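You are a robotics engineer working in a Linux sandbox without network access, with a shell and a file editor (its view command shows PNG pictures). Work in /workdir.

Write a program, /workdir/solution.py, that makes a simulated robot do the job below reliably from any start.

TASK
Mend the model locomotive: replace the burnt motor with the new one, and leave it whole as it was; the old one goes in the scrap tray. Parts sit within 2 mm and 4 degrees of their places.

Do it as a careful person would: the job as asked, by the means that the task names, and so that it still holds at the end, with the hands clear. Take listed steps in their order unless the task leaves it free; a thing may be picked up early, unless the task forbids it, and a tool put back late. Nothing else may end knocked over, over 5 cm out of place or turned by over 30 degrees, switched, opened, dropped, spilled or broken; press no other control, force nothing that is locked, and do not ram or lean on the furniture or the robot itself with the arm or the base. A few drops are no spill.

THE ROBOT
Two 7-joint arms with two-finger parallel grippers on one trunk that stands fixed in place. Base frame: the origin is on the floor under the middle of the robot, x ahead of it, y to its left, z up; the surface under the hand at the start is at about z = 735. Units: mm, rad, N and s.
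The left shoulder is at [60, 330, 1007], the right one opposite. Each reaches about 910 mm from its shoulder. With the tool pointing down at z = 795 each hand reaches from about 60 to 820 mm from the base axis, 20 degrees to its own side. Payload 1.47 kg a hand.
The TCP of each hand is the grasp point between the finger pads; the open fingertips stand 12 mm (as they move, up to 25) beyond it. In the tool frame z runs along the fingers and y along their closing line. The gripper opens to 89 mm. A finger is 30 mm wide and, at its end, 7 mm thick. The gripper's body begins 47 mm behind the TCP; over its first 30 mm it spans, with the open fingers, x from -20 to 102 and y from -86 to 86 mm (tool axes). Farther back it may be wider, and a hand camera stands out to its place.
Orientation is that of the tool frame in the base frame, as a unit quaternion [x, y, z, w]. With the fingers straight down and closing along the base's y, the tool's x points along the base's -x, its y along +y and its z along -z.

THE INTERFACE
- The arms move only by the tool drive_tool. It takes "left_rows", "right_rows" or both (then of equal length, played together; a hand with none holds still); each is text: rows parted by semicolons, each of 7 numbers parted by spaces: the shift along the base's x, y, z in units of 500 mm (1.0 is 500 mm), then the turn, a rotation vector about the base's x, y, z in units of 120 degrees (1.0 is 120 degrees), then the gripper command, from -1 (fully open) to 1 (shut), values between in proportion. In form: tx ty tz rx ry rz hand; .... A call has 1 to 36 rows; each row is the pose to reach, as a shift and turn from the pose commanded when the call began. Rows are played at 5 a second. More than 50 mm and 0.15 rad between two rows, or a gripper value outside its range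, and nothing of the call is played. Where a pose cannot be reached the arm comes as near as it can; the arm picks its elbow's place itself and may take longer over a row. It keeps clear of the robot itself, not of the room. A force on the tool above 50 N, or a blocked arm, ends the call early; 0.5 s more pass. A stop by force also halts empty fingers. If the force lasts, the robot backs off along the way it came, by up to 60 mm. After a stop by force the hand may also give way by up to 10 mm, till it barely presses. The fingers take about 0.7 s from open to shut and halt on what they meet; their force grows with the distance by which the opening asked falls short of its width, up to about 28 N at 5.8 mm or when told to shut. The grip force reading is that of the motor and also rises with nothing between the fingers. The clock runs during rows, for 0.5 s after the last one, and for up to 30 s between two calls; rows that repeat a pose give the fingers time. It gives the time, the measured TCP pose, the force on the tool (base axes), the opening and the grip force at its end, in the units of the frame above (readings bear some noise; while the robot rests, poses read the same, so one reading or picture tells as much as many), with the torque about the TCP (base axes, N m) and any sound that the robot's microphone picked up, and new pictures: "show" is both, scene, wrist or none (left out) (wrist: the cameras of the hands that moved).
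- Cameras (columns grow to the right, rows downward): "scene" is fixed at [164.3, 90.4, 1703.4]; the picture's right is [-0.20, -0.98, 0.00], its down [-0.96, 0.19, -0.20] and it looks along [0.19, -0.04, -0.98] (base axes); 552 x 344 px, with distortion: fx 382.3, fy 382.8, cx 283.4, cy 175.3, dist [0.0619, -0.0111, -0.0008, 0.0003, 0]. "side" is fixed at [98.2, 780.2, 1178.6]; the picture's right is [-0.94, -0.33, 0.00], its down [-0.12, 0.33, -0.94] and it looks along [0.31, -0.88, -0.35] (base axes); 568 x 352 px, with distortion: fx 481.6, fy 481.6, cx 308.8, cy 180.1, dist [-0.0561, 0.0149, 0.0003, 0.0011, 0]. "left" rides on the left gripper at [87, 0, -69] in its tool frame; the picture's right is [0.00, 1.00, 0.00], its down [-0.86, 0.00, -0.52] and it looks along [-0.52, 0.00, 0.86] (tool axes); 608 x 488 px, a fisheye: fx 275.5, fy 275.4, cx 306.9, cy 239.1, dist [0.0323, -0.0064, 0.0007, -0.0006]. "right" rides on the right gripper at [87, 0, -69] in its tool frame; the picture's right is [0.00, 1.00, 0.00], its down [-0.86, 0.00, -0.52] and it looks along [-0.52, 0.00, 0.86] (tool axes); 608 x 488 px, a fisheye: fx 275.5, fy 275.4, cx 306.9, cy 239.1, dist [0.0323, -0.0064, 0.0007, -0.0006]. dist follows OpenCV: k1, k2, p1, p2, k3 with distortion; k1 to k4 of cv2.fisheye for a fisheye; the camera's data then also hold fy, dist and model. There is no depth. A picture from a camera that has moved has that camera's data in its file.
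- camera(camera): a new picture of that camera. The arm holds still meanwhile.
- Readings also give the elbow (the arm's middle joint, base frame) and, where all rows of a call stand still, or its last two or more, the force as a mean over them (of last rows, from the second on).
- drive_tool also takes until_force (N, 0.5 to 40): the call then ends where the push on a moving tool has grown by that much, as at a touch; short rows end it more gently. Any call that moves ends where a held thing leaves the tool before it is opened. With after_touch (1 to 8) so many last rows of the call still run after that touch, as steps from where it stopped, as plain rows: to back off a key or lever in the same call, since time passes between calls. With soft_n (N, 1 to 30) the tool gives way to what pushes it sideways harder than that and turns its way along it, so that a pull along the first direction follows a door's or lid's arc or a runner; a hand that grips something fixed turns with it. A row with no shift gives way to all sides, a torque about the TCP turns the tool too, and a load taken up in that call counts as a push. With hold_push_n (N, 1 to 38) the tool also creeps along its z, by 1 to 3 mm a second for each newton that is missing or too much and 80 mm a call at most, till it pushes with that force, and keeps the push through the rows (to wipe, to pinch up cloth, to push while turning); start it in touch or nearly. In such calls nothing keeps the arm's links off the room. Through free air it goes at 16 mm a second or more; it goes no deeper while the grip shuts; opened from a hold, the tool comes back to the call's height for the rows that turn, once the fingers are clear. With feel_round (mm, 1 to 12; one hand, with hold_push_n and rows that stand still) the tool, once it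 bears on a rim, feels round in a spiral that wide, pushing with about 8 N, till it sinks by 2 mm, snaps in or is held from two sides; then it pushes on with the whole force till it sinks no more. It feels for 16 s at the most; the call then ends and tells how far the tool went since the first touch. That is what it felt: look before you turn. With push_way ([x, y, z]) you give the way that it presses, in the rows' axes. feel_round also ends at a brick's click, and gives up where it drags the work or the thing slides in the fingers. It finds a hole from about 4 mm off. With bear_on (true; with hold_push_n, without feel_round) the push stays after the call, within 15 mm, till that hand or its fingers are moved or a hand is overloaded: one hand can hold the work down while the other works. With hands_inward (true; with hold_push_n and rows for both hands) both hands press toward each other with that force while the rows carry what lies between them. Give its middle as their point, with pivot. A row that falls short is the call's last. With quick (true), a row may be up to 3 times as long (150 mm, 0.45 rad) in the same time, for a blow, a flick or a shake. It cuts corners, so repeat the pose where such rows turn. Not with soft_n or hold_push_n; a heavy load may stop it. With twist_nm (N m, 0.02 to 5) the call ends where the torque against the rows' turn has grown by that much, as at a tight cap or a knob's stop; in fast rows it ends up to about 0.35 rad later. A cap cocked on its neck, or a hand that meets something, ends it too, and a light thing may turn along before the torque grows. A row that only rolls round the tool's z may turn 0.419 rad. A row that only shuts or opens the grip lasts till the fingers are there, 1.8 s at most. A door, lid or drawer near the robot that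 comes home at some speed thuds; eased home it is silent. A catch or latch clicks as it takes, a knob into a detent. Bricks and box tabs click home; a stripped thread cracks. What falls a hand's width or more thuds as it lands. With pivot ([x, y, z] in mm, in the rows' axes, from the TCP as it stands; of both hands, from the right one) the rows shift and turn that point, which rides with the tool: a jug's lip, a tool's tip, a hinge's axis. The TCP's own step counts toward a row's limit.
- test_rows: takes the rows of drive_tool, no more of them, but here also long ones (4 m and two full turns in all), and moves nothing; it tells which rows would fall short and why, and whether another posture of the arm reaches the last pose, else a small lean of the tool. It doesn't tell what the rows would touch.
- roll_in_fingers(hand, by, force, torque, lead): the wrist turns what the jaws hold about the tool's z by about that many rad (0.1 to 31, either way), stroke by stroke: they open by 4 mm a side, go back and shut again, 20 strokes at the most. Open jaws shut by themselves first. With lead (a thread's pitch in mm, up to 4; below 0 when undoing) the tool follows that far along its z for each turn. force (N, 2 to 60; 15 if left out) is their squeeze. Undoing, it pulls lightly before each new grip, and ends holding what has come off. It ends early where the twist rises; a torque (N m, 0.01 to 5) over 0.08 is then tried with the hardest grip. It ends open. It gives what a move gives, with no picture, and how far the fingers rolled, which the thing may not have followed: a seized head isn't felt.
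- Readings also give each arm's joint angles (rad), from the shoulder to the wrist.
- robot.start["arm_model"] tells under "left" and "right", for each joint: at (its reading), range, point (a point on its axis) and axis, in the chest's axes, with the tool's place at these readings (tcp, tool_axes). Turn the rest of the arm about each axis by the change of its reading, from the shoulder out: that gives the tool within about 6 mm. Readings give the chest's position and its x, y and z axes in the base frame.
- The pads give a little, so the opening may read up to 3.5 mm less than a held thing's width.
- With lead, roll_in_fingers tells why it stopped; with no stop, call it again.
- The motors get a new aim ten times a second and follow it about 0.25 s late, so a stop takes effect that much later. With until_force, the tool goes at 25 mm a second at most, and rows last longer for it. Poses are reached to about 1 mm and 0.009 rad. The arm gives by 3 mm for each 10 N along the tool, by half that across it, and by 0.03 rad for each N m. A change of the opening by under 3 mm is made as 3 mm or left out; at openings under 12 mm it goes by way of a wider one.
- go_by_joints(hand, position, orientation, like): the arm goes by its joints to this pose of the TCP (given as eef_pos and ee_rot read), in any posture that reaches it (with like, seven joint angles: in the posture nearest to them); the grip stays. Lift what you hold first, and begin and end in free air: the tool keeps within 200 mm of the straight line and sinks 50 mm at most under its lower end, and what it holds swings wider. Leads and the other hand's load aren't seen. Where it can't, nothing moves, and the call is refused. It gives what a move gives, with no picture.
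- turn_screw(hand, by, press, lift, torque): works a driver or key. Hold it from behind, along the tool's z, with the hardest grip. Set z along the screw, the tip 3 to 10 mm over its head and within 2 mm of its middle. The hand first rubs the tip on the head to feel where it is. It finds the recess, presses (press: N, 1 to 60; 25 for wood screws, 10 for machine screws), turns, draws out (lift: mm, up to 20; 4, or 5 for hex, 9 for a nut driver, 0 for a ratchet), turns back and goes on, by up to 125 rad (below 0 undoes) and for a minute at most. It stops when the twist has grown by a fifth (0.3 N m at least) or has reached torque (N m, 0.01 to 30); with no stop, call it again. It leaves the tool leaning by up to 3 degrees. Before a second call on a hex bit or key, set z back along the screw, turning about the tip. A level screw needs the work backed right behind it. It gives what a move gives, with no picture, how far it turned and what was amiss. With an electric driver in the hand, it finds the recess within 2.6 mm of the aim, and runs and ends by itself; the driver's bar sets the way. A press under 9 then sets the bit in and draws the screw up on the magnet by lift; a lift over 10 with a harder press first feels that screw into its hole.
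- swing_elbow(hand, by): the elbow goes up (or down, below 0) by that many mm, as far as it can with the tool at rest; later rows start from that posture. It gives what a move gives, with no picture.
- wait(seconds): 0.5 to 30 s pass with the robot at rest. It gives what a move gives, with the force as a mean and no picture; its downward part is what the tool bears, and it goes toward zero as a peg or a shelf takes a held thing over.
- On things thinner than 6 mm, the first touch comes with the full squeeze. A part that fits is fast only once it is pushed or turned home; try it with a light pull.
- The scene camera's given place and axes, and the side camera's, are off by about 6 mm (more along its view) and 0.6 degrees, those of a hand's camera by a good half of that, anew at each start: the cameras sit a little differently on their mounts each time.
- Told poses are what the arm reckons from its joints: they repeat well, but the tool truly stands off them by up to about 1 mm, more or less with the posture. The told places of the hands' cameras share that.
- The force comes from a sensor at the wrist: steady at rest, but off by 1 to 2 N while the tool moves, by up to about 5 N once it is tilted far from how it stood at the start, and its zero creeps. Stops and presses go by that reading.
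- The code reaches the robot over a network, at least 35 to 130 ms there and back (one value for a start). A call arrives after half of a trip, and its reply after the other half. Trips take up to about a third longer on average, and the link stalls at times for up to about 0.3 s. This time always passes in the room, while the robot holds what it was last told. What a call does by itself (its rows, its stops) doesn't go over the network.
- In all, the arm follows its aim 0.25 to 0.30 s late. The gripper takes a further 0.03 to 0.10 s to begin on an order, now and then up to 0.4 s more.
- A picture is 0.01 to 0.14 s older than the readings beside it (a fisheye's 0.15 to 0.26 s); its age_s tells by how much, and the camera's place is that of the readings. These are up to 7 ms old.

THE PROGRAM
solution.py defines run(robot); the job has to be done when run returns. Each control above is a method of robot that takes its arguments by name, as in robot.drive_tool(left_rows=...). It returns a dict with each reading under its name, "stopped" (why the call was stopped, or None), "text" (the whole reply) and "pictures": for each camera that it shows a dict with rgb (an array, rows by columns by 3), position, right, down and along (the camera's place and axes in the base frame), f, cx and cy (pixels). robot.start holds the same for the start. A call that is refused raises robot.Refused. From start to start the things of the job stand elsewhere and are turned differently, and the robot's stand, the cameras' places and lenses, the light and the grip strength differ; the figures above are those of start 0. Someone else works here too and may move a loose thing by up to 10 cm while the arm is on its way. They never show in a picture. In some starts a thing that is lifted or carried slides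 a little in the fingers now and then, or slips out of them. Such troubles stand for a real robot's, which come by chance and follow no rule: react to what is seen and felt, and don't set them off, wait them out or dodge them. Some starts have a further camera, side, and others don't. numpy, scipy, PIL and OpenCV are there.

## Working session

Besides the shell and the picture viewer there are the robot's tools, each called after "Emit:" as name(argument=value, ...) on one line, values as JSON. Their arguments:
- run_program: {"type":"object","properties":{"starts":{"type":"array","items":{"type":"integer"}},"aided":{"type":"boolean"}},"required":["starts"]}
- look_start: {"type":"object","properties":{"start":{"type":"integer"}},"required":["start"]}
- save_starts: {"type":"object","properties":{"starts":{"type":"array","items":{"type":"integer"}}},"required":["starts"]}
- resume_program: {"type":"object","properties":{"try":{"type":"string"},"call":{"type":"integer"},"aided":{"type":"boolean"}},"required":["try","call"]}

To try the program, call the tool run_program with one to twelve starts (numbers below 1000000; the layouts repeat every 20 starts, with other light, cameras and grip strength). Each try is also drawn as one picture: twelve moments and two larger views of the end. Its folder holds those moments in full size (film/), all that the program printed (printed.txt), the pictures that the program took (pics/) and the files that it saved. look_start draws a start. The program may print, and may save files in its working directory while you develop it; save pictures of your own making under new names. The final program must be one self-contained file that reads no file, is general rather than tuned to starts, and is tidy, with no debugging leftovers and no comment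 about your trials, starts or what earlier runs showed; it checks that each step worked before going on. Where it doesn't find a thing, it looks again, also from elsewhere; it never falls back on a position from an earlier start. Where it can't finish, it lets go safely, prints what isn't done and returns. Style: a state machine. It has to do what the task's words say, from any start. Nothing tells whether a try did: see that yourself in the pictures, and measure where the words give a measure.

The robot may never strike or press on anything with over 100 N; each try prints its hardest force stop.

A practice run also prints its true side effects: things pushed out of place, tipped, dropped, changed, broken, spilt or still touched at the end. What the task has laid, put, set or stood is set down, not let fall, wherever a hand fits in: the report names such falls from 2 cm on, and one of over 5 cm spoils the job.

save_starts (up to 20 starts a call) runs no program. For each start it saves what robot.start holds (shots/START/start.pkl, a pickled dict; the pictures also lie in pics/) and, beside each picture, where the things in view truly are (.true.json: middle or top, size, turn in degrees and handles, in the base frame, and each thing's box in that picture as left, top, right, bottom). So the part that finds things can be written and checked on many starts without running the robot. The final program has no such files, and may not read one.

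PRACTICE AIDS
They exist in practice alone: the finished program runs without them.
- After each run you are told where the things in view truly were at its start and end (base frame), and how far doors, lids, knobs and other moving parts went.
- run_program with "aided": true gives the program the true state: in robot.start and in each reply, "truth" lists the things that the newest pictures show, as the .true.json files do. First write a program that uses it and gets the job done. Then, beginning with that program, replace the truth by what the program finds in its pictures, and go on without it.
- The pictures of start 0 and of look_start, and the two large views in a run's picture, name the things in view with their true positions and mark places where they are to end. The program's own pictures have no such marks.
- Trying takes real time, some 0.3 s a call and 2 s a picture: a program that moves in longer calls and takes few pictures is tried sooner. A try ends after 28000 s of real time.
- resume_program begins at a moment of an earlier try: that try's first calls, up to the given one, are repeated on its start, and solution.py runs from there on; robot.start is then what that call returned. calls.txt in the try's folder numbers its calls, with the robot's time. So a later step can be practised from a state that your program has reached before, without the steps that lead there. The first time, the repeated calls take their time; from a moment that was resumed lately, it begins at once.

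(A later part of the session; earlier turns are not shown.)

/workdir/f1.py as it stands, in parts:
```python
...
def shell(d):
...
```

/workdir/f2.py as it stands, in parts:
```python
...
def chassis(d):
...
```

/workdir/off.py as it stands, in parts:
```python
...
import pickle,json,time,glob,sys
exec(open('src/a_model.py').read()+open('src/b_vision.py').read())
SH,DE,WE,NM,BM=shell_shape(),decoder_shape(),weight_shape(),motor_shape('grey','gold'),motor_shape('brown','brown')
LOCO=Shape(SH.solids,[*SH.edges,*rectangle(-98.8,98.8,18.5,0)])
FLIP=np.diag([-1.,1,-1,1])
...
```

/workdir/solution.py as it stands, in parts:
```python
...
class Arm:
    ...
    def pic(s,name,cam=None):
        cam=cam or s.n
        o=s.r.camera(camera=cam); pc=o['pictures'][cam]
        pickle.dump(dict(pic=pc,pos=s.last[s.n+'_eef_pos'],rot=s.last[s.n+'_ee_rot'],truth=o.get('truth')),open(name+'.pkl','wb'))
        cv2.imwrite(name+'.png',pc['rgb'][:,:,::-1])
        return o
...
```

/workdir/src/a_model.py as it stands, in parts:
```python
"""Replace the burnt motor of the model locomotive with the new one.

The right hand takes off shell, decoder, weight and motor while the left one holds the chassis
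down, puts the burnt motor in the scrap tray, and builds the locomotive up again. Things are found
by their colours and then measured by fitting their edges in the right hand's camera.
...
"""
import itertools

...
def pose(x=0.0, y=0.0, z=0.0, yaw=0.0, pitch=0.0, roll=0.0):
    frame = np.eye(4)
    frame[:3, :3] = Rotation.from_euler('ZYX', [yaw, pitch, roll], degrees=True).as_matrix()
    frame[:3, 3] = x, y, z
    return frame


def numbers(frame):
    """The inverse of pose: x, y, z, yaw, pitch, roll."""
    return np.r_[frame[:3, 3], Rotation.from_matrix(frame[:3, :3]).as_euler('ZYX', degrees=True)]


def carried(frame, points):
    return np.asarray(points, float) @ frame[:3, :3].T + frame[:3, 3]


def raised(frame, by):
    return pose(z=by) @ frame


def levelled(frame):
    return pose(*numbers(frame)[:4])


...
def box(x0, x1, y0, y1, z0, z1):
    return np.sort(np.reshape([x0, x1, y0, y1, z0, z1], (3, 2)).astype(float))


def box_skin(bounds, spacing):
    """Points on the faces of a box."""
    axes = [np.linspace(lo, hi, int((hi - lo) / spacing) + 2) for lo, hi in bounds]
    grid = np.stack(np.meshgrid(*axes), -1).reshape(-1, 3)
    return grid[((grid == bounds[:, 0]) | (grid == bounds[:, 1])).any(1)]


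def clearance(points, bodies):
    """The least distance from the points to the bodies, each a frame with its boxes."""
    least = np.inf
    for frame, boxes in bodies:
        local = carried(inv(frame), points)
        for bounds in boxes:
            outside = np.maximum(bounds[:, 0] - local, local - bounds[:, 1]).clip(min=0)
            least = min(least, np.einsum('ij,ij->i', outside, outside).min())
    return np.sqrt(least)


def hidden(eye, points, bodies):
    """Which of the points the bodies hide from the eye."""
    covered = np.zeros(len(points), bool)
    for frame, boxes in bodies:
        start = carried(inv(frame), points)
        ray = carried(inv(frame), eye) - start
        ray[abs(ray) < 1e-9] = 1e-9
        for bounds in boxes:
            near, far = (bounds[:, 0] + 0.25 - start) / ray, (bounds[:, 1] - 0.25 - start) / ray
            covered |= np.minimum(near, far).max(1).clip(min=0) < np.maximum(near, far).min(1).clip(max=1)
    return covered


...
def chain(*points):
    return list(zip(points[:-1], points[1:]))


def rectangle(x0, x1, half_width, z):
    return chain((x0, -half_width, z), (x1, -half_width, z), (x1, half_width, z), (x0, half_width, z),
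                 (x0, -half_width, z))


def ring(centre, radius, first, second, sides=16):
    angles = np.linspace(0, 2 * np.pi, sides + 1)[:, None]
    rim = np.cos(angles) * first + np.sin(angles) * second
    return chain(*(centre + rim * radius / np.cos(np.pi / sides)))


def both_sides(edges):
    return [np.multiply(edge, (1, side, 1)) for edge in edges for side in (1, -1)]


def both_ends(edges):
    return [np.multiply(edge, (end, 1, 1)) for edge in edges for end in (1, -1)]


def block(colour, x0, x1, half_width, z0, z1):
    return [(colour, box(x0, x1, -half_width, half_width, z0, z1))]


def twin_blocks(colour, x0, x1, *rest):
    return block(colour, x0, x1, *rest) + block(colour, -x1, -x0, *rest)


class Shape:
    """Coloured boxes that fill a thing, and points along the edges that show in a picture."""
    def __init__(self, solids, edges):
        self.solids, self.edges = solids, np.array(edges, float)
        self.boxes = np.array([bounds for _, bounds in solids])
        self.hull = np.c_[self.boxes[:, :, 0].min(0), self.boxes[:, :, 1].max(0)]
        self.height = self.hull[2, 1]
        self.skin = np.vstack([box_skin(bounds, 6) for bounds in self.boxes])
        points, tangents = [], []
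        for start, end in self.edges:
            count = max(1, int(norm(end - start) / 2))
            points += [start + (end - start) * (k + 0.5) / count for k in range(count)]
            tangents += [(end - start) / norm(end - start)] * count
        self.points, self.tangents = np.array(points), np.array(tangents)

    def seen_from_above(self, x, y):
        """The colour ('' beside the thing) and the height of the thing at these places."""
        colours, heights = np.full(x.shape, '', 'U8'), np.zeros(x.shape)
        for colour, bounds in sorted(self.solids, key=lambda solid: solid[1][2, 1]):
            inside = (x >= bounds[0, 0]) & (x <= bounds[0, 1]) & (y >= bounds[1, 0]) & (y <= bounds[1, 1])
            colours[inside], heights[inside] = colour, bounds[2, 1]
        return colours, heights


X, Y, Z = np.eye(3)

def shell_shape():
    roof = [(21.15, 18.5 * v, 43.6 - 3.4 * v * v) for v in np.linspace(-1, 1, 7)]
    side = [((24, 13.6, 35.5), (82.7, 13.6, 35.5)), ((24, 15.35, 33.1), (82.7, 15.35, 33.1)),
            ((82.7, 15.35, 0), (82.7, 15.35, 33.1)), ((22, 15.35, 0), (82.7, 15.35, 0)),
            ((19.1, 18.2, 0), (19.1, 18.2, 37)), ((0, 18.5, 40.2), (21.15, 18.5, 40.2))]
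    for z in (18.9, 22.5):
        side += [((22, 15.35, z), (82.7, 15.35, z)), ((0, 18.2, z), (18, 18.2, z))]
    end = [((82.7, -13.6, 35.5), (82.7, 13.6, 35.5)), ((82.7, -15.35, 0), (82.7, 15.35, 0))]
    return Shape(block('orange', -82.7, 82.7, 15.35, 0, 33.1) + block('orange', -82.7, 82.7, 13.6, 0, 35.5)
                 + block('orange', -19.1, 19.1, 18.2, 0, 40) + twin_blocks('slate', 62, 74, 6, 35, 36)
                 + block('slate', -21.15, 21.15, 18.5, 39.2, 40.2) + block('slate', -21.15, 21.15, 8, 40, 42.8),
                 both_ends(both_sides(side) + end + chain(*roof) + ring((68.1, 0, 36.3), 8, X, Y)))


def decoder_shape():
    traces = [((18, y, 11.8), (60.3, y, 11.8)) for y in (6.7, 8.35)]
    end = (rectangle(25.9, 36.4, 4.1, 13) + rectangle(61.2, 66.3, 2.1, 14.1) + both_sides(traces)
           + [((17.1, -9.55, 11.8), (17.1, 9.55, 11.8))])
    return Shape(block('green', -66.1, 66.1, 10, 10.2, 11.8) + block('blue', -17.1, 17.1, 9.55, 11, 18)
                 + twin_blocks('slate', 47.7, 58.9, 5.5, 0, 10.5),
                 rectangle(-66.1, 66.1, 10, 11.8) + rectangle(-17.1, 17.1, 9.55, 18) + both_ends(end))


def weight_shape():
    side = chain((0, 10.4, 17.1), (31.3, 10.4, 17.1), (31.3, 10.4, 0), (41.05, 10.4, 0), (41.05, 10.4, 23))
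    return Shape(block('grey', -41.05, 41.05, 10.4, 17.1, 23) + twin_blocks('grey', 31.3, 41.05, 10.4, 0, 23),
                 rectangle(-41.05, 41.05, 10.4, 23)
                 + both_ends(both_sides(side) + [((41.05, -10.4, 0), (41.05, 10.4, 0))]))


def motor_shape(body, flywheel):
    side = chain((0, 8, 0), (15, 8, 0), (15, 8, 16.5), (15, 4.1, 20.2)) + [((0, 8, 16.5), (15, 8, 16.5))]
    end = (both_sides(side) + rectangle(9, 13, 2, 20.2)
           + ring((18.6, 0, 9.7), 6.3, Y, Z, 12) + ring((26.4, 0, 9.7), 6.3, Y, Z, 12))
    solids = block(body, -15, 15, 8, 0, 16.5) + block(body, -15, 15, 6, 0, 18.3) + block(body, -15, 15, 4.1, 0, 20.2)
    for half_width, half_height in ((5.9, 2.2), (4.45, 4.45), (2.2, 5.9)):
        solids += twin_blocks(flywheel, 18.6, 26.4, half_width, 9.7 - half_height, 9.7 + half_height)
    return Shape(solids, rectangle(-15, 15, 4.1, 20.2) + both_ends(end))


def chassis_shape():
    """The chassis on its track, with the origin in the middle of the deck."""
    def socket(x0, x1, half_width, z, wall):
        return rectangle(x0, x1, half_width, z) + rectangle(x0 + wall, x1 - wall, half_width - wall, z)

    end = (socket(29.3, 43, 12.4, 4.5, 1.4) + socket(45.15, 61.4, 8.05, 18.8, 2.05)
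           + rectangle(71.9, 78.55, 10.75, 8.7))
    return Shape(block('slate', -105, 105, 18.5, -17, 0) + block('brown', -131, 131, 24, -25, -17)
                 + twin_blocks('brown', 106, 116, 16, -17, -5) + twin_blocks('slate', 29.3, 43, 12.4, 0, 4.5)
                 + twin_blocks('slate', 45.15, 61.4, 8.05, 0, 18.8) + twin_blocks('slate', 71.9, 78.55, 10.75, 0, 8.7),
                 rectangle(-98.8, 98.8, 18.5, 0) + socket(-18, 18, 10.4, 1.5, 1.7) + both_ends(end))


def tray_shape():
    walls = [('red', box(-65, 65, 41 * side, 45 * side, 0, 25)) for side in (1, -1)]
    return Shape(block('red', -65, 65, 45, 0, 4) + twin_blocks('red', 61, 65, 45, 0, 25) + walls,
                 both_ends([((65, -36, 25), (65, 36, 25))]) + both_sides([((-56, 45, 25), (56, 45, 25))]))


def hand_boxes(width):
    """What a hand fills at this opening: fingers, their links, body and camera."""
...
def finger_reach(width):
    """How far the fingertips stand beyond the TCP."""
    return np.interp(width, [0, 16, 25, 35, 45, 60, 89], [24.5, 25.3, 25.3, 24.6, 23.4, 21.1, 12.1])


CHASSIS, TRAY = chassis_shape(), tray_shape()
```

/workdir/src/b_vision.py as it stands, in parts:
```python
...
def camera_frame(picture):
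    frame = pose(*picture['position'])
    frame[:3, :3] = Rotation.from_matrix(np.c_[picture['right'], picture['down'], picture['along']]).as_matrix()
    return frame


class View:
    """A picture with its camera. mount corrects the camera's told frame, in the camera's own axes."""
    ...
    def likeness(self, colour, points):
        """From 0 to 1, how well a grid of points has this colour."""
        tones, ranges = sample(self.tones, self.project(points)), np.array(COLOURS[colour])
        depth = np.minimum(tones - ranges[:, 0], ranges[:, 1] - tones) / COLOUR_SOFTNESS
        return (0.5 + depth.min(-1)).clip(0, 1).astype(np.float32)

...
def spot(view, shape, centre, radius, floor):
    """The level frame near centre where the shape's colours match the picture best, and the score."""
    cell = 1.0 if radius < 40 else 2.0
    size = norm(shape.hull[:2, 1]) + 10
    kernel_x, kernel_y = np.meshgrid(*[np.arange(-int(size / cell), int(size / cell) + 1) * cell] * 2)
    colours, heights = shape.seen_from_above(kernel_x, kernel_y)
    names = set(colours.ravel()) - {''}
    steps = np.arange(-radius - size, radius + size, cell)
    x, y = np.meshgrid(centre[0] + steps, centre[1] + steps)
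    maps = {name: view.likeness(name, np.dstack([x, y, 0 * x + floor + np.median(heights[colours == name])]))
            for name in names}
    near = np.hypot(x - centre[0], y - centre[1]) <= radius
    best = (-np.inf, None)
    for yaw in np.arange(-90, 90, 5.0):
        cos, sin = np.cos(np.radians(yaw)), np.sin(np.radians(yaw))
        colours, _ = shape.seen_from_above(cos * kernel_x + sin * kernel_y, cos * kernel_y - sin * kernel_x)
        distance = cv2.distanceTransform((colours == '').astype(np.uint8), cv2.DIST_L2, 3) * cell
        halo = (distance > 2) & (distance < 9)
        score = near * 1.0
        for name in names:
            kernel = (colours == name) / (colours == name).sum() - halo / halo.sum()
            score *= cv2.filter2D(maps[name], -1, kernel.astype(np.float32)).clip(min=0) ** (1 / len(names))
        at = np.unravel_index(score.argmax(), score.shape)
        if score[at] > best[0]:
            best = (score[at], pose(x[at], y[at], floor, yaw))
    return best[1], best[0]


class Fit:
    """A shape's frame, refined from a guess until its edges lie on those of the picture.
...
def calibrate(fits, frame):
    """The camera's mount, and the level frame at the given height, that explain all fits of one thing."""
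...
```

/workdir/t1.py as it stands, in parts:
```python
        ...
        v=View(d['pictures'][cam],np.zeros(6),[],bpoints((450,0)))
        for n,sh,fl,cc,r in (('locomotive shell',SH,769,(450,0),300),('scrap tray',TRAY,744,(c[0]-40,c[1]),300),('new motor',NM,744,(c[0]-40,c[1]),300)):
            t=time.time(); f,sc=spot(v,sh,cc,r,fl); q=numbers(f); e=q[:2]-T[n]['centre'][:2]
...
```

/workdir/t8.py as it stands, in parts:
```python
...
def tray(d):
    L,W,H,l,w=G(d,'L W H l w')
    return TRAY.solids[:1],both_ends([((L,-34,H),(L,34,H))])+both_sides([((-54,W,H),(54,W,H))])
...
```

```bash
cd /workdir; python3 - <<'E'
s=open('src/a_model.py').read()
a=s.index('def clearance('); b=s.index('def hidden(')
s=s[:a]+s[b:]
a=s.index('def motor_shape('); b=s.index('def chassis_shape(')
s=s[:a]+'''def motor_shape(body, flywheel):
    side = chain((0, 8, 17), (14.7, 8, 17), (14.7, 4.05, 20.3))
    end = (both_sides(side) + rectangle(9, 13, 2, 20.3)
           + ring((19.5, 0, 10), 7.2, Y, Z, 14) + ring((25.8, 0, 10), 7.2, Y, Z, 14))
    solids = block(body, -15, 15, 8, 0, 17) + block(body, -15, 15, 6, 0, 18.5) + block(body, -15, 15, 4, 0, 20.3)
    for half_width, half_height in ((6.8, 2.5), (5.1, 5.1), (2.5, 6.8)):
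        solids += twin_blocks(flywheel, 19.2, 26.2, half_width, 10 - half_height, 10 + half_height)
    return Shape(solids, rectangle(-14.7, 14.7, 4.05, 20.3) + both_ends(end))


'''+s[b:]
s=s.replace('82.7','82.5').replace('98.8','98.6').replace('35.5','35.7').replace('33.1','33.3').replace('40.2','40.4').replace('(18.9, 22.5)','(19.2, 22.8)').replace('(68.1, 0, 36.3)','(68, 0, 36.4)')
s=s.replace('rectangle(25.9, 36.4, 4.1, 13)','rectangle(25.9, 36.4, 4.1, 12.1)').replace('11.8','11.9')
s=s.replace('socket(29.3, 43, 12.4, 4.5, 1.4) + socket(45.15, 61.4, 8.05, 18.8, 2.05)','socket(29.25, 42.9, 12.4, 4.8, 1.4) + socket(45.1, 61.3, 8, 19.1, 2.05)').replace('rectangle(71.9, 78.55, 10.75, 8.7)','rectangle(71.75, 78.4, 10.7, 9)').replace('socket(-18, 18, 10.4, 1.5, 1.7)','socket(-18, 18, 10.4, 1.8, 1.7)')
s=s.replace("twin_blocks('slate', 29.3, 43, 12.4, 0, 4.5)","twin_blocks('slate', 29.25, 42.9, 12.4, 0, 4.8)").replace("twin_blocks('slate', 45.15, 61.4, 8.05, 0, 18.8) + twin_blocks('slate', 71.9, 78.55, 10.75, 0, 8.7)","twin_blocks('slate', 45.1, 61.3, 8, 0, 19.1) + twin_blocks('slate', 71.75, 78.4, 10.7, 0, 9)")
s=s.replace("self.skin = np.vstack([box_skin(bounds, 6) for bounds in self.boxes])","self.skin = np.vstack([box_skin(bounds, 3) for bounds in self.boxes])")
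a=s.index('    def seen_from_above('); b=s.index('X, Y, Z =')
s=s[:a]+'''    def colours_from_above(self, x, y):
        """The thing's colour at these places, or '' beside it."""
        colours = np.full(x.shape, '', 'U8')
        for colour, bounds in sorted(self.solids, key=lambda solid: solid[1][2, 1]):
            colours[(x >= bounds[0, 0]) & (x <= bounds[0, 1]) & (y >= bounds[1, 0]) & (y <= bounds[1, 1])] = colour
        return colours

    def level_of(self, colour):
        heights = np.array([bounds[2] for name, bounds in self.solids if name == colour])
        return (heights.min() + heights.max()) / 2


'''+s[b:]
s=s.replace("\n\nCHASSIS, TRAY = chassis_shape(), tray_shape()\n","")
open('src/a_model.py','w').write(s)
s=open('src/b_vision.py').read()
s=s.replace('''    colours, heights = shape.seen_from_above(kernel_x, kernel_y)
    names = set(colours.ravel()) - {''}
''','''    names = sorted(set(shape.colours_from_above(kernel_x, kernel_y).ravel()) - {''})
''').replace('''    maps = {name: view.likeness(name, np.dstack([x, y, 0 * x + floor + np.median(heights[colours == name])]))
            for name in names}
''','''    maps = {name: view.likeness(name, np.dstack([x, y, 0 * x + floor + shape.level_of(name)])) for name in names}
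''').replace("colours, _ = shape.seen_from_above(","colours = shape.colours_from_above(")
open('src/b_vision.py','w').write(s)
s=open('off.py').read().replace("LOCO=Shape","CHASSIS,TRAY=chassis_shape(),tray_shape()\nLOCO=Shape").replace('98.8','98.6'); open('off.py','w').write(s)
E
cat > src/c_hand.py <<'E'


# ------------------------------------------------------------------------------------------- hands

OPEN = 89.0
TOOL_TO_HAND = np.diag([-1.0, 1.0, -1.0, 1.0])
WRIST_YAWS = (-305, 15)


class Trouble(Exception):
    """A step did not work out."""


def unwound(frame):
    """A hand frame's numbers, with the yaw counted the way that the wrist can turn."""
    values = numbers(frame)
    values[3] = (values[3] + 325) % 360 - 325
    return values


def way(start, goal, step):
    """Frames from start to goal, at most step mm and 7.5 degrees apart."""
    first, change = unwound(start), unwound(goal) - unwound(start)
    count = max(1, int(np.ceil(max(norm(change[:3]) / step, abs(change[3:]).sum() / 7.5))))
    return [pose(*(first + change * k / count)) for k in range(1, count + 1)]


class Hand:
    """One arm. readings is the newest reply of the robot, and is shared by both hands."""

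    def __init__(self, robot, side, readings):
        self.robot, self.side, self.readings, self.opening = robot, side, readings, OPEN

    @property
    def frame(self):
        tool = pose(*self.readings[self.side + '_eef_pos'])
        tool[:3, :3] = Rotation.from_quat(self.readings[self.side + '_ee_rot']).as_matrix()
        return tool @ TOOL_TO_HAND

    @property
    def force(self):
        return np.array(self.readings[self.side + '_wrist_force'], float)

    @property
    def width(self):
        return float(self.readings[self.side + '_gripper_width'])

    def heard(self, *sounds):
        lines = [line for line in self.readings['text'].splitlines() if line.startswith('heard')]
        return any(sound in line for sound in sounds for line in lines)

    def play(self, frames, opening=None, **options):
        """Run through the frames in one call. Tells whether an expected touch ended it."""
        if opening is not None:
            self.opening = opening
        here, rows = self.frame, []
        for frame in frames:
            turn = Rotation.from_matrix(frame[:3, :3] @ here[:3, :3].T).as_rotvec() / np.radians(120)
            values = np.r_[(frame - here)[:3, 3] / 500, turn, np.clip(1 - 2 * self.opening / OPEN, -1, 1)]
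            rows.append(' '.join('%.6f' % value for value in values))
        self.readings.update(self.robot.drive_tool(**{self.side + '_rows': ';'.join(rows)}, **options))
        stopped = self.readings['stopped']
        if stopped and 'until_force' not in options:
            raise Trouble('the %s hand was stopped: %s' % (self.side, stopped))
        return bool(stopped)

    def move(self, goal, opening=None, step=35, rest=0, **options):
        while len(way(self.frame, goal, step)) > 22:
            before = self.frame
            self.play(way(before, goal, step)[:18], opening)
            if abs(unwound(self.frame) - unwound(before)).max() < 2:
                raise Trouble('the %s hand does not move' % self.side)
        touched = self.play(way(self.frame, goal, step) + [goal] * rest, opening, **options)
        miss = numbers(inv(goal) @ self.frame)
        if not touched and (norm(miss[:3]) > 8 or norm(miss[3:]) > 4):
            raise Trouble('the %s hand cannot reach its pose' % self.side)
        return touched

    def settle(self, goal):
        """Work off what the arm falls short of a pose."""
        for _ in range(5):
            miss = numbers(inv(goal) @ self.frame)
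            if norm(miss[:3]) < 0.4 and norm(miss[3:]) < 0.3:
                return
            self.move(goal, rest=2)

    def shift(self, x=0.0, y=0.0, z=0.0):
        """A small step from the commanded pose; the force is read at rest after it."""
        self.play([pose(x, y, z) @ self.frame] * 3)

    def set_fingers(self, opening):
        self.play([self.frame] * 3, opening)

    def touch(self, depth, force=3.0, step=1.5):
        """Go down till something is met; tells whether that happened within depth."""
        rows = way(self.frame, raised(self.frame, -depth), max(step, depth / 35))
        return self.play(rows, until_force=force)


class Terrain:
    """The height of whatever stands on the board, widened by a margin."""
    CELL, CELLS = 2.0, 500

    def __init__(self, chassis, bodies, margin):
        self.to_chassis, self.base = inv(chassis), chassis[2, 3]
        across = (np.arange(self.CELLS) - self.CELLS / 2) * self.CELL
        x, y = np.meshgrid(across, across, indexing='ij')
        leaflet = BOARD_LEVEL + ((LEAFLET_FOOT - y) * LEAFLET_SLOPE).clip(max=LEAFLET_HEIGHT)
        self.heights = np.where((y <= LEAFLET_FOOT) & (abs(x) < LEAFLET_HALF_WIDTH), leaflet, -1000).astype(np.float32)
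        for points in bodies:
            cells, levels = self.cells(points)
            np.maximum.at(self.heights, cells, levels)
        size = 2 * int(round(margin / self.CELL)) + 1
        self.heights = cv2.dilate(self.heights, cv2.getStructuringElement(cv2.MORPH_ELLIPSE, (size, size)))

    def cells(self, points):
        local = carried(self.to_chassis, points)
        index = np.rint(local[:, :2] / self.CELL + self.CELLS / 2).astype(int).clip(0, self.CELLS - 1)
        return (index[:, 0], index[:, 1]), local[:, 2]

    def overlap(self, points):
        """How far the points have to rise to be clear of everything; below 0, their room to spare."""
        cells, levels = self.cells(points)
        return (self.heights[cells] - levels).max()


def hand_skin(width):
    return np.vstack([box_skin(bounds, 5 if bounds[2, 0] < 20 else 10) for bounds in hand_boxes(width)])
E
cat > src/d_job.py <<'E'


# ----------------------------------------------------------------------------------------- the job

TABLE_HEIGHT = 735.0
WORKSPACE = (450.0, 0.0)

# The board and the leaflet that stands on it, in the frame of the chassis (x to the robot's left,
# y toward the robot).
BOARD_LEVEL, BOARD_THICKNESS = -25.0, 9.0
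BOARD = box(-265, 265, -120, 200, BOARD_LEVEL, BOARD_LEVEL)
LEAFLET_FOOT, LEAFLET_SLOPE, LEAFLET_HEIGHT, LEAFLET_HALF_WIDTH = -118.0, 1.4, 280.0, 215.0
TRAY_FLOOR = 4.0

HOME, LAID, LOOSE, HELD, SCRAPPED = 'home', 'laid in', 'loose', 'held', 'scrapped'

Pull = collections.namedtuple('Pull', 'grip width brace force')


@dataclasses.dataclass(eq=False)
class Thing:
    name: str
    shape: Shape
    frame: np.ndarray = None
    place: str = LOOSE
    seat: float = 0.0       # height over the deck at which it is home
    entry: float = 0.0      # how far above that it meets the rim of its socket
    catch: float = 0.0      # how far above that it rests till it is pressed; 0 if it is not pressed
    top: float = 0.0        # height of the face that it is pressed on
    width: float = 0.0      # between the fingers
    grip: float = 0.0       # height of the TCP over its foot
    pull: Pull = None       # where it is gripped to pull it off, and how the chassis is held meanwhile
    two_way: bool = False   # whether it may go in either way round


class Job:
    """A state machine: each state is a method that returns the next state."""

    def __init__(self, robot):
        self.robot, self.readings = robot, dict(robot.start)
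        self.left, self.right = Hand(robot, 'left', self.readings), Hand(robot, 'right', self.readings)
        self.bracket = inv(self.right.frame) @ camera_frame(robot.start['pictures']['right'])
        self.mount = np.zeros(6)
        self.chassis = Thing('chassis', chassis_shape())
        self.tray = Thing('scrap tray', tray_shape())
        self.shell = Thing('shell', shell_shape(), place=HOME, seat=0, entry=9, catch=1, top=42.8, width=36.6,
                           grip=39, pull=Pull((62, 0, 31), 30.4, (90.5, 0, 0), 12))
        self.decoder = Thing('decoder', decoder_shape(), place=HOME, seat=14, entry=5.1, catch=1, top=18, width=20,
                             grip=35, pull=Pull((58, 0, 31), 20, (90.5, 0, 0), 10))
        self.weight = Thing('weight', weight_shape(), place=HOME, seat=0, entry=4.8, top=23, width=20.8, grip=34)
        motor = dict(seat=-4, entry=5.8, catch=2, top=20, width=16, grip=32, two_way=True)
        self.burnt = Thing('burnt motor', motor_shape('brown', 'brown'), place=HOME,
                           pull=Pull((0, 0, 33), 16, (49, 0, 19), 25), **motor)
        self.new = Thing('new motor', motor_shape('grey', 'gold'), **motor)
        self.parts = [self.burnt, self.new, self.weight, self.decoder, self.shell]
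        self.part = self.goal = self.in_hand = None
        self.setbacks = collections.Counter()

    def run(self):
        state = self.find_locomotive
        while state:
            try:
                state = state()
            except (Trouble, self.robot.Refused) as trouble:
                print('%s: %s' % (state.__name__, trouble))
                state = self.after_trouble(state)

    # ------------------------------------------------------------------------------------- states

    def find_locomotive(self):
        """Find the locomotive roughly, and make the left hand ready beside it."""
        deck = TABLE_HEIGHT + BOARD_THICKNESS - BOARD_LEVEL
        around = pose(*WORKSPACE, deck, 90)
        for view in itertools.chain([self.look()], self.overviews(around)):
            frame, score = spot(view, self.shell.shape, WORKSPACE, 320, deck)
            if score > 0.45:
                self.place_chassis(facing(frame, around))
                self.park_left()
                return self.measure_locomotive
        raise Trouble('the locomotive is not in sight')

    def measure_locomotive(self):
        """Look at it from all sides and touch its roof: that gives its frame and the camera's mount."""
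        whole = Shape(self.shell.shape.solids, [*self.shell.shape.edges, *rectangle(-98.6, 98.6, 18.5, 0)])
        fits = []
        for yaw, ahead, height in ((-90, 25, 125), (-90, 40, 80), (180, 10, 85), (90, 55, 90), (0, 20, 125), (0, 10, 78)):
            guess = self.chassis.frame
            view = self.look(guess @ pose(yaw=yaw) @ pose(ahead, 0, height), OPEN)
            if not fits:
                guess = facing(spot(view, self.shell.shape, guess[:2, 3], 38, guess[2, 3])[0], guess)
            fit = Fit(view, whole, guess, (9, 9, 7, 3, 1.5, 1) if len(fits) < 4 else (4, 4, 3, 1, 1, 1))
            if fit.support > 0.45:
                fits.append(fit)
                self.mount, frame = calibrate(fits, guess)
                self.place_chassis(frame)
        if len(fits) < 5:
            raise Trouble('the locomotive could not be measured')
        gap = self.feel_top(self.shell, 12)
        self.right.move(raised(self.right.frame, 20))
        self.mount, frame = calibrate(fits, raised(self.chassis.frame, gap))
        self.place_chassis(frame)
        return self.survey

    def survey(self):
        """Find the tray and the new motor, so that they are known to be in the way."""
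        missing = [self.tray, self.new]
        for view in self.overviews(self.chassis.frame):
            for thing in list(missing):
                frame, score = spot(view, thing.shape, self.chassis.frame[:2, 3], 340, self.board_height)
                if score > 0.3:
                    thing.frame = frame
                    missing.remove(thing)
            if not missing:
                return self.choose
        raise Trouble('not in sight: ' + ', '.join(thing.name for thing in missing))

    def choose(self):
        """Decide which part is moved next, and where to."""
        if self.burnt.place == HOME:
            self.part = [part for part in self.parts if part.place == HOME][-1]
            self.goal = SCRAPPED if self.part is self.burnt else LOOSE
        elif self.burnt.place != SCRAPPED:
            self.part, self.goal = self.burnt, SCRAPPED
        else:
            waiting = [part for part in self.parts[1:] if part.place != HOME]
            if not waiting:
                return self.inspect
            self.part, self.goal = waiting[0], HOME
        return self.locate

    def locate(self):
        """Measure the part from close by, right before it is gripped."""
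        part = self.part
        if part.place in (HOME, LAID):
            if not self.check_seat(part):
                raise Trouble('the %s is not in its seat' % part.name)
        else:
            self.find(part)
        return self.grip

    def grip(self):
        part, hand = self.part, self.right
        if part.place == HOME and part.pull:
            goal, width = self.chassis.frame @ pose(z=part.seat) @ pose(*part.pull.grip), part.pull.width
            opening = width + 14
        else:
            (goal, opening), width = self.grip_for(part), part.width
        self.travel(goal, opening)
        hand.settle(raised(goal, hand.frame[2, 3] - goal[2, 3]))
        if hand.move(goal, step=4, rest=1, until_force=5):
            raise Trouble('the fingers met something beside the %s' % part.name)
        hand.settle(goal)
        hand.set_fingers(0)
        if abs(hand.width - width + 1) > 2.6:
            raise Trouble('the fingers did not close on the %s' % part.name)
        x, _, z, yaw, pitch, _ = numbers(inv(hand.frame) @ part.frame)
        self.in_hand = pose(x, 0, z, 180 * round(yaw / 180), pitch)
        if part.place == HOME and part.pull:
            return self.pull_off
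        part.place = HELD
        return self.carry

    def pull_off(self):
        """Pull the part out of its catch while the left hand holds the chassis down."""
        part, hand = self.part, self.right
        start, idle = hand.frame[2, 3], hand.force[2]
        self.brace(part.pull.brace, part.pull.force * (1 + 0.25 * self.setbacks[part.name]))
        for _ in range(30):
            hand.shift(z=1.0)
            pull, rise = idle - hand.force[2], hand.frame[2, 3] - start
            if hand.heard('pop') or (rise > part.catch + 2 and pull < 2):
                part.place = HELD
                break
            if pull > 42 or rise > 9:
                break
        if part.place != HELD:
            hand.move(raised(hand.frame, start - hand.frame[2, 3] - 0.3 * pull), step=2)
        self.park_left()
        if part.place != HELD:
            raise Trouble('the %s did not come off' % part.name)
        return self.carry

    def carry(self):
        """Take the part to just above where it is to go, and see how it sits in the fingers."""
        part = self.part
        if self.goal == HOME:
            self.travel(self.seat_of(part) @ inv(self.in_hand))
            return self.lay_in
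        if self.goal == SCRAPPED:
            self.find(self.tray)
            self.target = self.place_in_tray()
        else:
            self.target = self.free_place(part)
        self.travel(self.target @ inv(self.in_hand))
        return self.set_down

    def set_down(self):
        part, hand = self.part, self.right
        self.check_hold()
        goal = self.target @ inv(self.in_hand)
        hand.move(raised(goal, hand.frame[2, 3] - goal[2, 3]))
        if hand.move(raised(goal, 4), step=5, until_force=4):
            hand.move(raised(hand.frame, 15))
            raise Trouble('something lies where the %s is to go' % part.name)
        if not hand.touch(14, 2.5, 1):
            raise Trouble('nothing is under the %s' % part.name)
        self.let_go()
        self.find(part)
        if self.goal == SCRAPPED and part.place != SCRAPPED:
            return self.locate
        return self.choose

    def lay_in(self):
        """Lower the part into its socket with little force, giving way to the socket's bevels."""
        part, hand = self.part, self.right
        self.check_hold()
        home = self.seat_of(part) @ inv(self.in_hand)
        hand.move(raised(home, hand.frame[2, 3] - home[2, 3]), rest=1)
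        hand.move(raised(home, part.entry + 2.5), step=5, rest=2, until_force=4)
        for x, y in ((0, 0), (1.2, 0), (-1.2, 0), (0, 1.2), (0, -1.2), (2.4, 0), (-2.4, 0)):
            aim = home @ pose(x, y)
            hand.settle(raised(aim, part.entry + 2))
            if self.sink(aim, part.catch + 1.3):
                self.let_go()
                part.place = LAID
                return self.press
            hand.shift(z=3)
        raise Trouble('the %s does not go into its socket' % part.name)

    def press(self):
        """Press the part home with the shut fingertips, and feel that it has gone down."""
        part, hand = self.part, self.right
        if not self.check_seat(part):
            part.place = LOOSE
            raise Trouble('the %s is not in its socket' % part.name)
        gap = self.feel_top(part, 6)
        idle = hand.force[2] - 3
        while part.catch and hand.force[2] - idle < 40 and gap < part.catch + 2:
            hand.shift(z=-1.0)
            sunk = gap - self.gap_over(part)
            if hand.heard('snap', 'click') or (sunk > 0.75 * part.catch + 0.5 and hand.force[2] - idle > 15):
                break
        if part.catch:
            hand.shift(z=-0.7)
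            hand.move(raised(hand.frame, 0.3 * (hand.force[2] - idle) + 3), step=4)
            gap = self.feel_top(part, 3)
        hand.move(raised(hand.frame, 10))
        if gap > 0.6:
            raise Trouble('the %s stands %.1f mm too high' % (part.name, gap))
        part.place = HOME
        return self.choose

    def inspect(self):
        """See that the locomotive is whole and the burnt motor is in the tray."""
        if not self.check_seat(self.shell):
            raise Trouble('the shell is not in its seat')
        self.find(self.tray)
        self.find(self.burnt)
        return self.withdraw if self.burnt.place == SCRAPPED else self.choose

    def withdraw(self):
        """Lift the hands clear, and say how the job stands."""
        self.right.move(raised(self.right.frame, 100))
        undone = ['the %s is not in place' % part.name for part in self.parts[1:] if part.place != HOME]
        if self.burnt.place != SCRAPPED:
            undone.append('the burnt motor is not in the scrap tray')
        print('Not done: ' + '; '.join(undone) if undone else 'The locomotive is mended.')

    def after_trouble(self, state):
        name = self.part.name if self.part else 'start'
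        self.setbacks[name] += 1
        if state == self.withdraw:
            return None
        if self.setbacks[name] > 3:
            return self.withdraw
        return self.recover if self.part else self.find_locomotive

    def recover(self):
        part, hand = self.part, self.right
        if part.place == HELD and hand.width > part.width - 8:
            return self.carry
        if part.place == HELD:
            part.frame, part.place = hand.frame @ self.in_hand, LOOSE
            part.frame = levelled(raised(part.frame, self.board_height - part.frame[2, 3]))
        hand.set_fingers(min(OPEN, hand.width + 12))
        hand.move(raised(hand.frame, 30))
        self.park_left()
        return self.locate

    # ------------------------------------------------------------------------------------ knowing

    @property
    def board_height(self):
        return self.chassis.frame[2, 3] + BOARD_LEVEL

    def place_chassis(self, frame):
        self.chassis.frame = frame
        for part in self.parts:
            if part.place == HOME:
                part.frame = self.seat_of(part)

    def seat_of(self, part):
        return raised(self.chassis.frame, part.seat)

    def others(self, *but):
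        things = [self.chassis, self.tray, *self.parts]
        return [thing for thing in things if thing not in but and thing.frame is not None and thing.place != HELD]

    def bodies(self, *but):
        bodies = [(thing.frame, thing.shape.boxes) for thing in self.others(*but)]
        if self.part and self.part.place == HELD and self.part not in but:
            bodies.append((self.right.frame @ self.in_hand, self.part.shape.boxes))
        return bodies

    def terrain(self, margin, *but):
        return Terrain(self.chassis.frame, [carried(t.frame, t.shape.skin) for t in self.others(*but)], margin)

    # ------------------------------------------------------------------------------------ looking

    def board_points(self):
        around = pose(*WORKSPACE, TABLE_HEIGHT - BOARD_LEVEL, 90) if self.chassis.frame is None else self.chassis.frame
        return carried(around, box_skin(BOARD, 12))

    def look(self, goal=None, opening=None):
        """The right hand's view once it has come to rest, where it stands or as near goal as is safe."""
        hand = self.right
        if goal is not None:
            self.travel(goal, opening)
        hand.play([hand.frame] * 4, show='wrist')
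        fingers = hand_boxes(hand.width)[3:] + [[-3, 3], [-1.5, 1.5], [-3, 0]]
        return View(self.readings['pictures']['right'], hand.frame @ self.bracket, self.mount,
                    [(hand.frame, fingers)], self.board_points())

    def overviews(self, around):
        """Views of the whole board, one after the other."""
        for x, y in ((-50, 20), (70, 70), (-150, 90)):
            goal = around @ pose(x, y, 230)
            if self.chassis.frame is None:
                self.right.move(goal)
            yield self.look(None if self.chassis.frame is None else goal)
        picture = self.robot.camera(camera='scene')['pictures']['scene']
        yield View(picture, camera_frame(picture), np.zeros(6), [], self.board_points())

    def check_seat(self, part):
        """Measure the chassis and the part on it; tells whether the part sits in its socket."""
        for ahead, height in ((12, 0), (35, 25)):
            above = self.chassis.frame @ pose(ahead, 0, max(part.seat + part.shape.height, 25) + 33 + height)
            view = self.look(above, OPEN)
            fit = Fit(view, part.shape, self.seat_of(part), (5, 3, 1.5, 2, 1, 1), self.bodies(part))
            if part is self.shell and part.place == HOME and fit.support > 0.45:
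                self.place_chassis(levelled(raised(fit.frame, self.chassis.frame[2, 3] - fit.frame[2, 3])))
                return True
            part.frame = fit.frame
            self.measure_chassis(view)
            off = numbers(inv(self.seat_of(part)) @ fit.frame)
            if part is self.burnt or (fit.support > 0.35 and abs(off[:2]).max() < 1.8 and off[2] < 3.5):
                return True
        return False

    def measure_chassis(self, view):
        fit = Fit(view, self.chassis.shape, self.chassis.frame, (5, 3, 0.4, 1.5, 0.3, 0.3), self.bodies(self.chassis))
        if fit.support > 0.5:
            self.place_chassis(levelled(raised(fit.frame, self.chassis.frame[2, 3] - fit.frame[2, 3])))

    def check_hold(self):
        """See that the part is still in the fingers, and take note if it has slid in them."""
        view = self.look()
        fit = Fit(view, self.part.shape, self.right.frame @ self.in_hand, (8, 1, 8, 0.7, 10, 0.7))
        if fit.support > 0.5 and (norm(fit.change[:3]) > 1.5 or abs(fit.change[4]) > 2.5):
            self.in_hand = self.in_hand @ pose(*(fit.change * (1, 0, 1, 0, 1, 0)))

    def floor_under(self, thing, position):
        if thing is not self.tray and self.tray.frame is not None:
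            if (abs(carried(inv(self.tray.frame), position)[:2]) < self.tray.shape.hull[:2, 1]).all():
                return self.board_height + TRAY_FLOOR
        return self.board_height

    def find(self, thing):
        """Measure a loose thing from close by. If it is not where it was, search the board for it."""
        def places():
            yield thing.frame
            for view in self.overviews(self.chassis.frame):
                frame, score = spot(view, thing.shape, self.chassis.frame[:2, 3], 340, self.board_height)
                if score > 0.2:
                    yield facing(frame, thing.frame)

        for thing.frame in places():
            for _ in range(3):
                guess = thing.frame
                view = self.look(*self.viewpoint(thing))
                frame, score = spot(view, thing.shape, guess[:2, 3], 38, self.floor_under(thing, guess[:3, 3]))
                fit = Fit(view, thing.shape, facing(frame, guess), (7, 7, 0.7, 8, 0.7, 0.7), self.bodies(thing))
                if score < 0.2 or fit.support < (0.2 if thing is self.burnt else 0.4):
                    break
                thing.frame = levelled(raised(fit.frame, frame[2, 3] - fit.frame[2, 3]))
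                moved = numbers(inv(guess) @ thing.frame)
                if norm(moved[:2]) < 15 and abs(moved[3]) < 15:
                    if thing is self.burnt:
                        thing.place = SCRAPPED if frame[2, 3] > self.board_height + 1 else LOOSE
                    return
        raise Trouble('the %s is not to be found' % thing.name)

    def viewpoint(self, thing):
        holding = self.part.place == HELD
        if thing is self.tray:
            above = pose(*thing.frame[:3, 3], numbers(self.chassis.frame)[3]) @ pose(45, 0, 75)
        else:
            above = levelled(self.grip_for(thing)[0]) @ pose(10, 0, thing.shape.height + 33 - thing.grip)
        return above, None if holding else OPEN

    # ----------------------------------------------------------------------------------- planning

    def grip_for(self, part):
        """The hand frame and opening that take the part by its middle with most room for the fingers."""
        if part.place != LOOSE:
            return part.frame @ pose(z=part.grip), part.width + 12
        terrain, options = self.terrain(2, part), []
        for turn, (spare, higher) in itertools.product((0, 180), ((14, 0), (8, 0), (8, 3))):
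            goal = part.frame @ pose(0, 0, part.grip + higher, turn)
            yaw = unwound(goal)[3]
            if WRIST_YAWS[0] <= yaw <= WRIST_YAWS[1]:
                overlap = terrain.overlap(carried(goal, hand_skin(part.width + spare)))
                cost = 10 * max(overlap + 1, 0) + abs(yaw + 270) / 100 + (14 - spare + higher)
                options.append((cost, goal, part.width + spare, turn))
        _, goal, opening, turn = min(options, key=lambda option: option[0])
        if part.two_way:
            part.frame = part.frame @ pose(yaw=turn)
        return goal, opening

    def free_place(self, part):
        """The nearest frame on the bare board that leaves room for the fingers around everything."""
        cover = np.vstack([box_skin(part.shape.hull, 8), carried(inv(self.in_hand), hand_skin(part.width + 14)[::3]),
                           carried(pose(z=part.grip), hand_skin(part.width + 14)[::3])])
        bodies = [carried(t.frame, t.shape.skin) for t in self.others()]
        bodies.append(carried(self.chassis.frame, box_skin(box(90, 265, -30, 30, BOARD_LEVEL, 0), 3)))
        if self.new.place == LOOSE and part is not self.new:
            bodies.append(carried(self.new.frame, box_skin(box(-20, 20, -28, 28, 0, 20), 3)))
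        room = BOARD[:2] - part.shape.hull[:2] + (25, -25)
        places = list(itertools.product(np.arange(*room[0], 8), np.arange(*room[1], 5)))
        places.sort(key=lambda at: np.hypot(*at) + (50 if at[1] > 0 and part is self.shell else 0))
        for margin in (22, 14, 8):
            terrain = Terrain(self.chassis.frame, bodies, margin)
            for x, y in places:
                frame = self.chassis.frame @ pose(x, y, BOARD_LEVEL)
                if terrain.overlap(carried(frame, cover)) < -1:
                    return frame
        raise Trouble('there is no room for the %s' % part.name)

    def place_in_tray(self):
        frames = [self.tray.frame @ pose(0, 0, TRAY_FLOOR, turn) for turn in (0, 180)]
        return min(frames, key=lambda frame: abs(unwound(frame @ inv(self.in_hand))[3] + 235))

    # ------------------------------------------------------------------------------------- moving

    def travel(self, goal, opening=None):
        """Go up, across and down to goal, or to above it, as low as hand and load keep clear of all."""
        hand, terrain = self.right, self.terrain(5)
        widths = {round(hand.width), round(hand.width if opening is None else opening)}
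        body = np.vstack([hand_skin(width) for width in widths])
        floor = self.board_height + 6 - body[:, 2].min()
        if self.part and self.part.place == HELD:
            load = carried(self.in_hand, self.part.shape.skin)
            body, floor = np.vstack([body, load]), self.board_height + 12 - load[:, 2].min()
        lows = [max(frame[2, 3] + terrain.overlap(carried(frame, body)) + 6, floor)
                for frame in [hand.frame, *way(hand.frame, goal, 6)]]
        end = max(goal[2, 3], lows[-1])
        cruise = max(end, *lows)
        if hand.frame[2, 3] < cruise - 2:
            hand.move(raised(hand.frame, cruise - hand.frame[2, 3]), step=15)
        hand.move(raised(goal, cruise - goal[2, 3]), opening, step=25)
        if cruise > end + 2:
            hand.move(raised(goal, end - goal[2, 3]), step=15)

    def sink(self, aim, depth):
        """Lower the held part toward aim; tells whether it came to rest less than depth above it."""
        hand, idle, stalls = self.right, self.right.force, 0
        for _ in range(30):
            push, miss = hand.force - idle, (aim - hand.frame)[:3, 3]
            if push[2] > 1.5 and -miss[2] < depth:
                hand.shift(z=0.25 * push[2])
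                return True
            stalls += push[2] > 5
            if stalls > 3:
                break
            sideways = 0.25 * push[:2] if norm(push) > 1 else 0.5 * miss[:2]
            hand.shift(*sideways.clip(-0.8, 0.8), -0.8 if push[2] <= 5 else 0)
        return False

    def let_go(self):
        part, hand = self.part, self.right
        part.frame, part.place = levelled(hand.frame @ self.in_hand), LOOSE
        hand.set_fingers(hand.width + 11)
        hand.move(raised(hand.frame, part.shape.height + 8), step=12)

    def gap_over(self, part):
        """How far the shut fingertips stand above the part's top as it is when home."""
        return self.right.frame[2, 3] - finger_reach(0) - self.seat_of(part)[2, 3] - part.top

    def feel_top(self, part, margin):
        """Touch the part's top with the shut fingertips; tells how far it stands above home."""
        hand, above = self.right, self.seat_of(part) @ pose(z=part.top + finger_reach(0) + margin)
        if hand.opening:
            hand.move(raised(above, 8), 0, step=12, rest=4)
        hand.move(above, rest=2)
        idle = hand.force[2]
        if not hand.touch(2 * margin + 3, 2.5, 1):
            raise Trouble('the top of the %s is not felt' % part.name)
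        for _ in range(4):
            if hand.force[2] - idle < 2:
                hand.shift(z=-0.6)
        return self.gap_over(part)

    def brace_frame(self, point):
        return self.chassis.frame @ pose(*point, -90, 0, -48) @ pose(z=finger_reach(0))

    def brace(self, point, force):
        """Hold the chassis down with the left fingertips at this point of it."""
        goal = self.brace_frame(point)
        self.left.move(raised(goal, 35), step=25)
        self.left.move(raised(goal, 11), step=12, rest=1)
        self.left.settle(raised(goal, 11))
        if not self.left.touch(16):
            raise Trouble('the left hand does not feel the chassis')
        self.left.play([self.left.frame] * 4, hold_push_n=min(force, 38), push_way=[0, 0, -1])

    def park_left(self):
        hand, goal = self.left, self.brace_frame((260, 0, 115))
        if hand.frame[2, 3] < goal[2, 3] - 30:
            hand.play(way(hand.frame, raised(hand.frame, 30), 6))
        hand.move(goal, 0)


def facing(frame, like):
    """The frame, or the same turned end for end, whichever points more as like does."""
    return frame if frame[:3, 0] @ like[:3, 0] >= 0 else frame @ pose(yaw=180)


def run(robot):
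    Job(robot).run()
E
sed -i 's/^import itertools/import collections\nimport dataclasses\nimport itertools/' src/a_model.py
cat > src/dbg.py <<'E'


# ======== development hooks ========
import pickle as _pk, time as _tm
np.set_printoptions(precision=1, suppress=True, linewidth=250)
_log = open('log.txt', 'w'); _J = {}
def _p(*a): print(*a, file=_log, flush=True)
_play = Hand.play
def _dplay(self, frames, opening=None, **o):
    try: return _play(self, frames, opening, **o)
    finally:
        r = self.readings; _J['n'] = _J.get('n', 0) + 1
        _p('    %d %s n%d' % (_J['n'], self.side[0], len(frames)), unwound(self.frame), 'e', numbers(inv(frames[-1]) @ self.frame), 'F', self.force, 'T', r[self.side + '_ft_torque'], 'w', self.width,
           'L%.1f' % r['left_wrist_force'][2], r['stopped'] or '', *[l for l in r['text'].splitlines() if l.startswith('heard')], *o)
Hand.play = _dplay
_fit = Fit.__init__
def _dfit(self, view, shape, guess, slack, bodies=()):
    _fit(self, view, shape, guess, slack, bodies)
    _p('  FIT v%s h%.0f' % (getattr(view, 'id', '?'), shape.height), numbers(self.frame), 'chg', self.change, 'sup %.2f' % self.support, 'slack', slack[0], slack[2])
Fit.__init__ = _dfit
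_spot = spot
def spot(view, shape, centre, radius, floor):
    f, s = _spot(view, shape, centre, radius, floor); _p('  SPOT v%s h%.0f r%d' % (getattr(view, 'id', '?'), shape.height, radius), numbers(f)[:4], '%.2f' % s); return f, s
_look = Job.look
def _dlook(self, *a):
    v = _look(self, *a); v.id = _J['v'] = _J.get('v', 0) + 1
    T = self.readings.get('truth')
    _pk.dump(dict(pic={k: x for k, x in v.lens.items() if k != 'rgb'}, png=cv2.imencode('.png', v.lens['rgb'])[1], hand=self.right.frame, told=v.told, mount=self.mount, w=self.right.width, truth=T, in_hand=self.in_hand, part=self.part and self.part.name,
                  things={t.name: (t.frame, t.place) for t in [self.chassis, self.tray, *self.parts]}), open('v%03d.pkl' % v.id, 'wb'))
    if T: _p('  TRUTH', *['%s%s y%s t%s' % (t['name'].split()[-1 if 'loco' in t['name'] or 'scrap' in t['name'] else 0], [int(c) for c in t['centre']], t.get('yaw'), t.get('tilt')) for t in T if 'centre' in t and 'size' in t and any(k in t['name'] for k in ('motor', 'shell', 'chassis', 'decoder', 'weight', 'tray'))])
    return v
Job.look = _dlook
def _wrap(name):
    f = getattr(Job, name)
    def g(self):
        _J['job'] = self; _p('STATE', name, self.part and self.part.name, 't=%s' % self.readings['clock'], 'mount', self.mount if name == 'survey' else '')
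        try: return f(self)
        except Exception as e: _p('TROUBLE', name, e); raise
    g.__name__ = name; setattr(Job, name, g)
for _n in 'find_locomotive measure_locomotive survey choose locate grip pull_off carry set_down lay_in press inspect withdraw recover'.split(): _wrap(_n)
E
cat > mk.sh <<'E'
#!/bin/sh
cd /workdir; cat src/a_model.py src/b_vision.py src/c_hand.py src/d_job.py > prog.py
if [ "$1" = clean ]; then cp prog.py solution.py; else cat prog.py src/dbg.py > solution.py; fi
python3 -m pyflakes prog.py 2>/dev/null; python3 -c "import ast;ast.parse(open('solution.py').read())"
E
chmod +x mk.sh; ./mk.sh; wc prog.py
```

```text
 1095  6124 52437 prog.py
```

Emit:
run_program(starts=[0], aided=true)

```text
start 0: the program ran to its end; ended at 150 s after 102 calls; force stops 0; side effects: loco chassis tipped; loco chassis was pushed out of place; loco shell is still touched; picture: runs/015_start0/film.png
truly, at the start (base frame, mm): new motor middle [389.0, -29.0, 754.0], turned -175.0 degrees; locomotive shell middle [450.0, 15.0, 790.0], turned -90.0 degrees; scrap tray top [335.0, 180.0, 748.0], turned -90.0 degrees; scrap tray middle [335.0, 180.0, 756.0], turned -90.0 degrees; locomotive chassis middle [450.0, 15.0, 770.0], turned -90.0 degrees; blue lead middle [540.0, 421.0, 737.0]; locomotive leaflet middle [667.0, 15.0, 877.0], turned -90.0 degrees; cream project board middle [510.0, 15.0, 749.0], turned -90.0 degrees; yellow lead middle [625.0, 421.0, 737.0]; blue plug middle [520.0, 574.0, 741.0], turned 180.0 degrees; blue plug middle [560.0, 574.0, 741.0], turned -180.0 degrees; yellow plug middle [605.0, 574.0, 741.0], turned -180.0 degrees; yellow plug middle [645.0, 574.0, 741.0], turned 180.0 degrees
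truly, at the end (base frame, mm): new motor middle [385.0, -36.0, 754.0], turned -175.0 degrees; bridge weight middle [413.0, 8.0, 771.0], turned -91.0 degrees; decoder board middle [402.0, 8.0, 773.0], turned -91.0 degrees; locomotive shell middle [451.0, 11.0, 891.0], turned -91.0 degrees; burnt motor middle [419.0, 8.0, 771.0], turned -91.0 degrees; scrap tray top [335.0, 172.0, 748.0], turned -90.0 degrees; locomotive chassis middle [424.0, 8.0, 770.0], turned -91.0 degrees; scrap tray middle [335.0, 172.0, 756.0], turned -90.0 degrees; cream project board middle [510.0, 7.0, 749.0], turned -90.0 degrees; locomotive leaflet middle [667.0, 8.0, 877.0], turned -90.0 degrees; blue lead middle [540.0, 421.0, 737.0]; yellow lead middle [625.0, 421.0, 737.0]
pull_off: the left hand cannot reach its pose
pull_off: the left hand cannot reach its pose
pull_off: the left hand cannot reach its pose
pull_off: the left hand cannot reach its pose
Not done: the new motor is not in place; the burnt motor is not in the scrap tray
```

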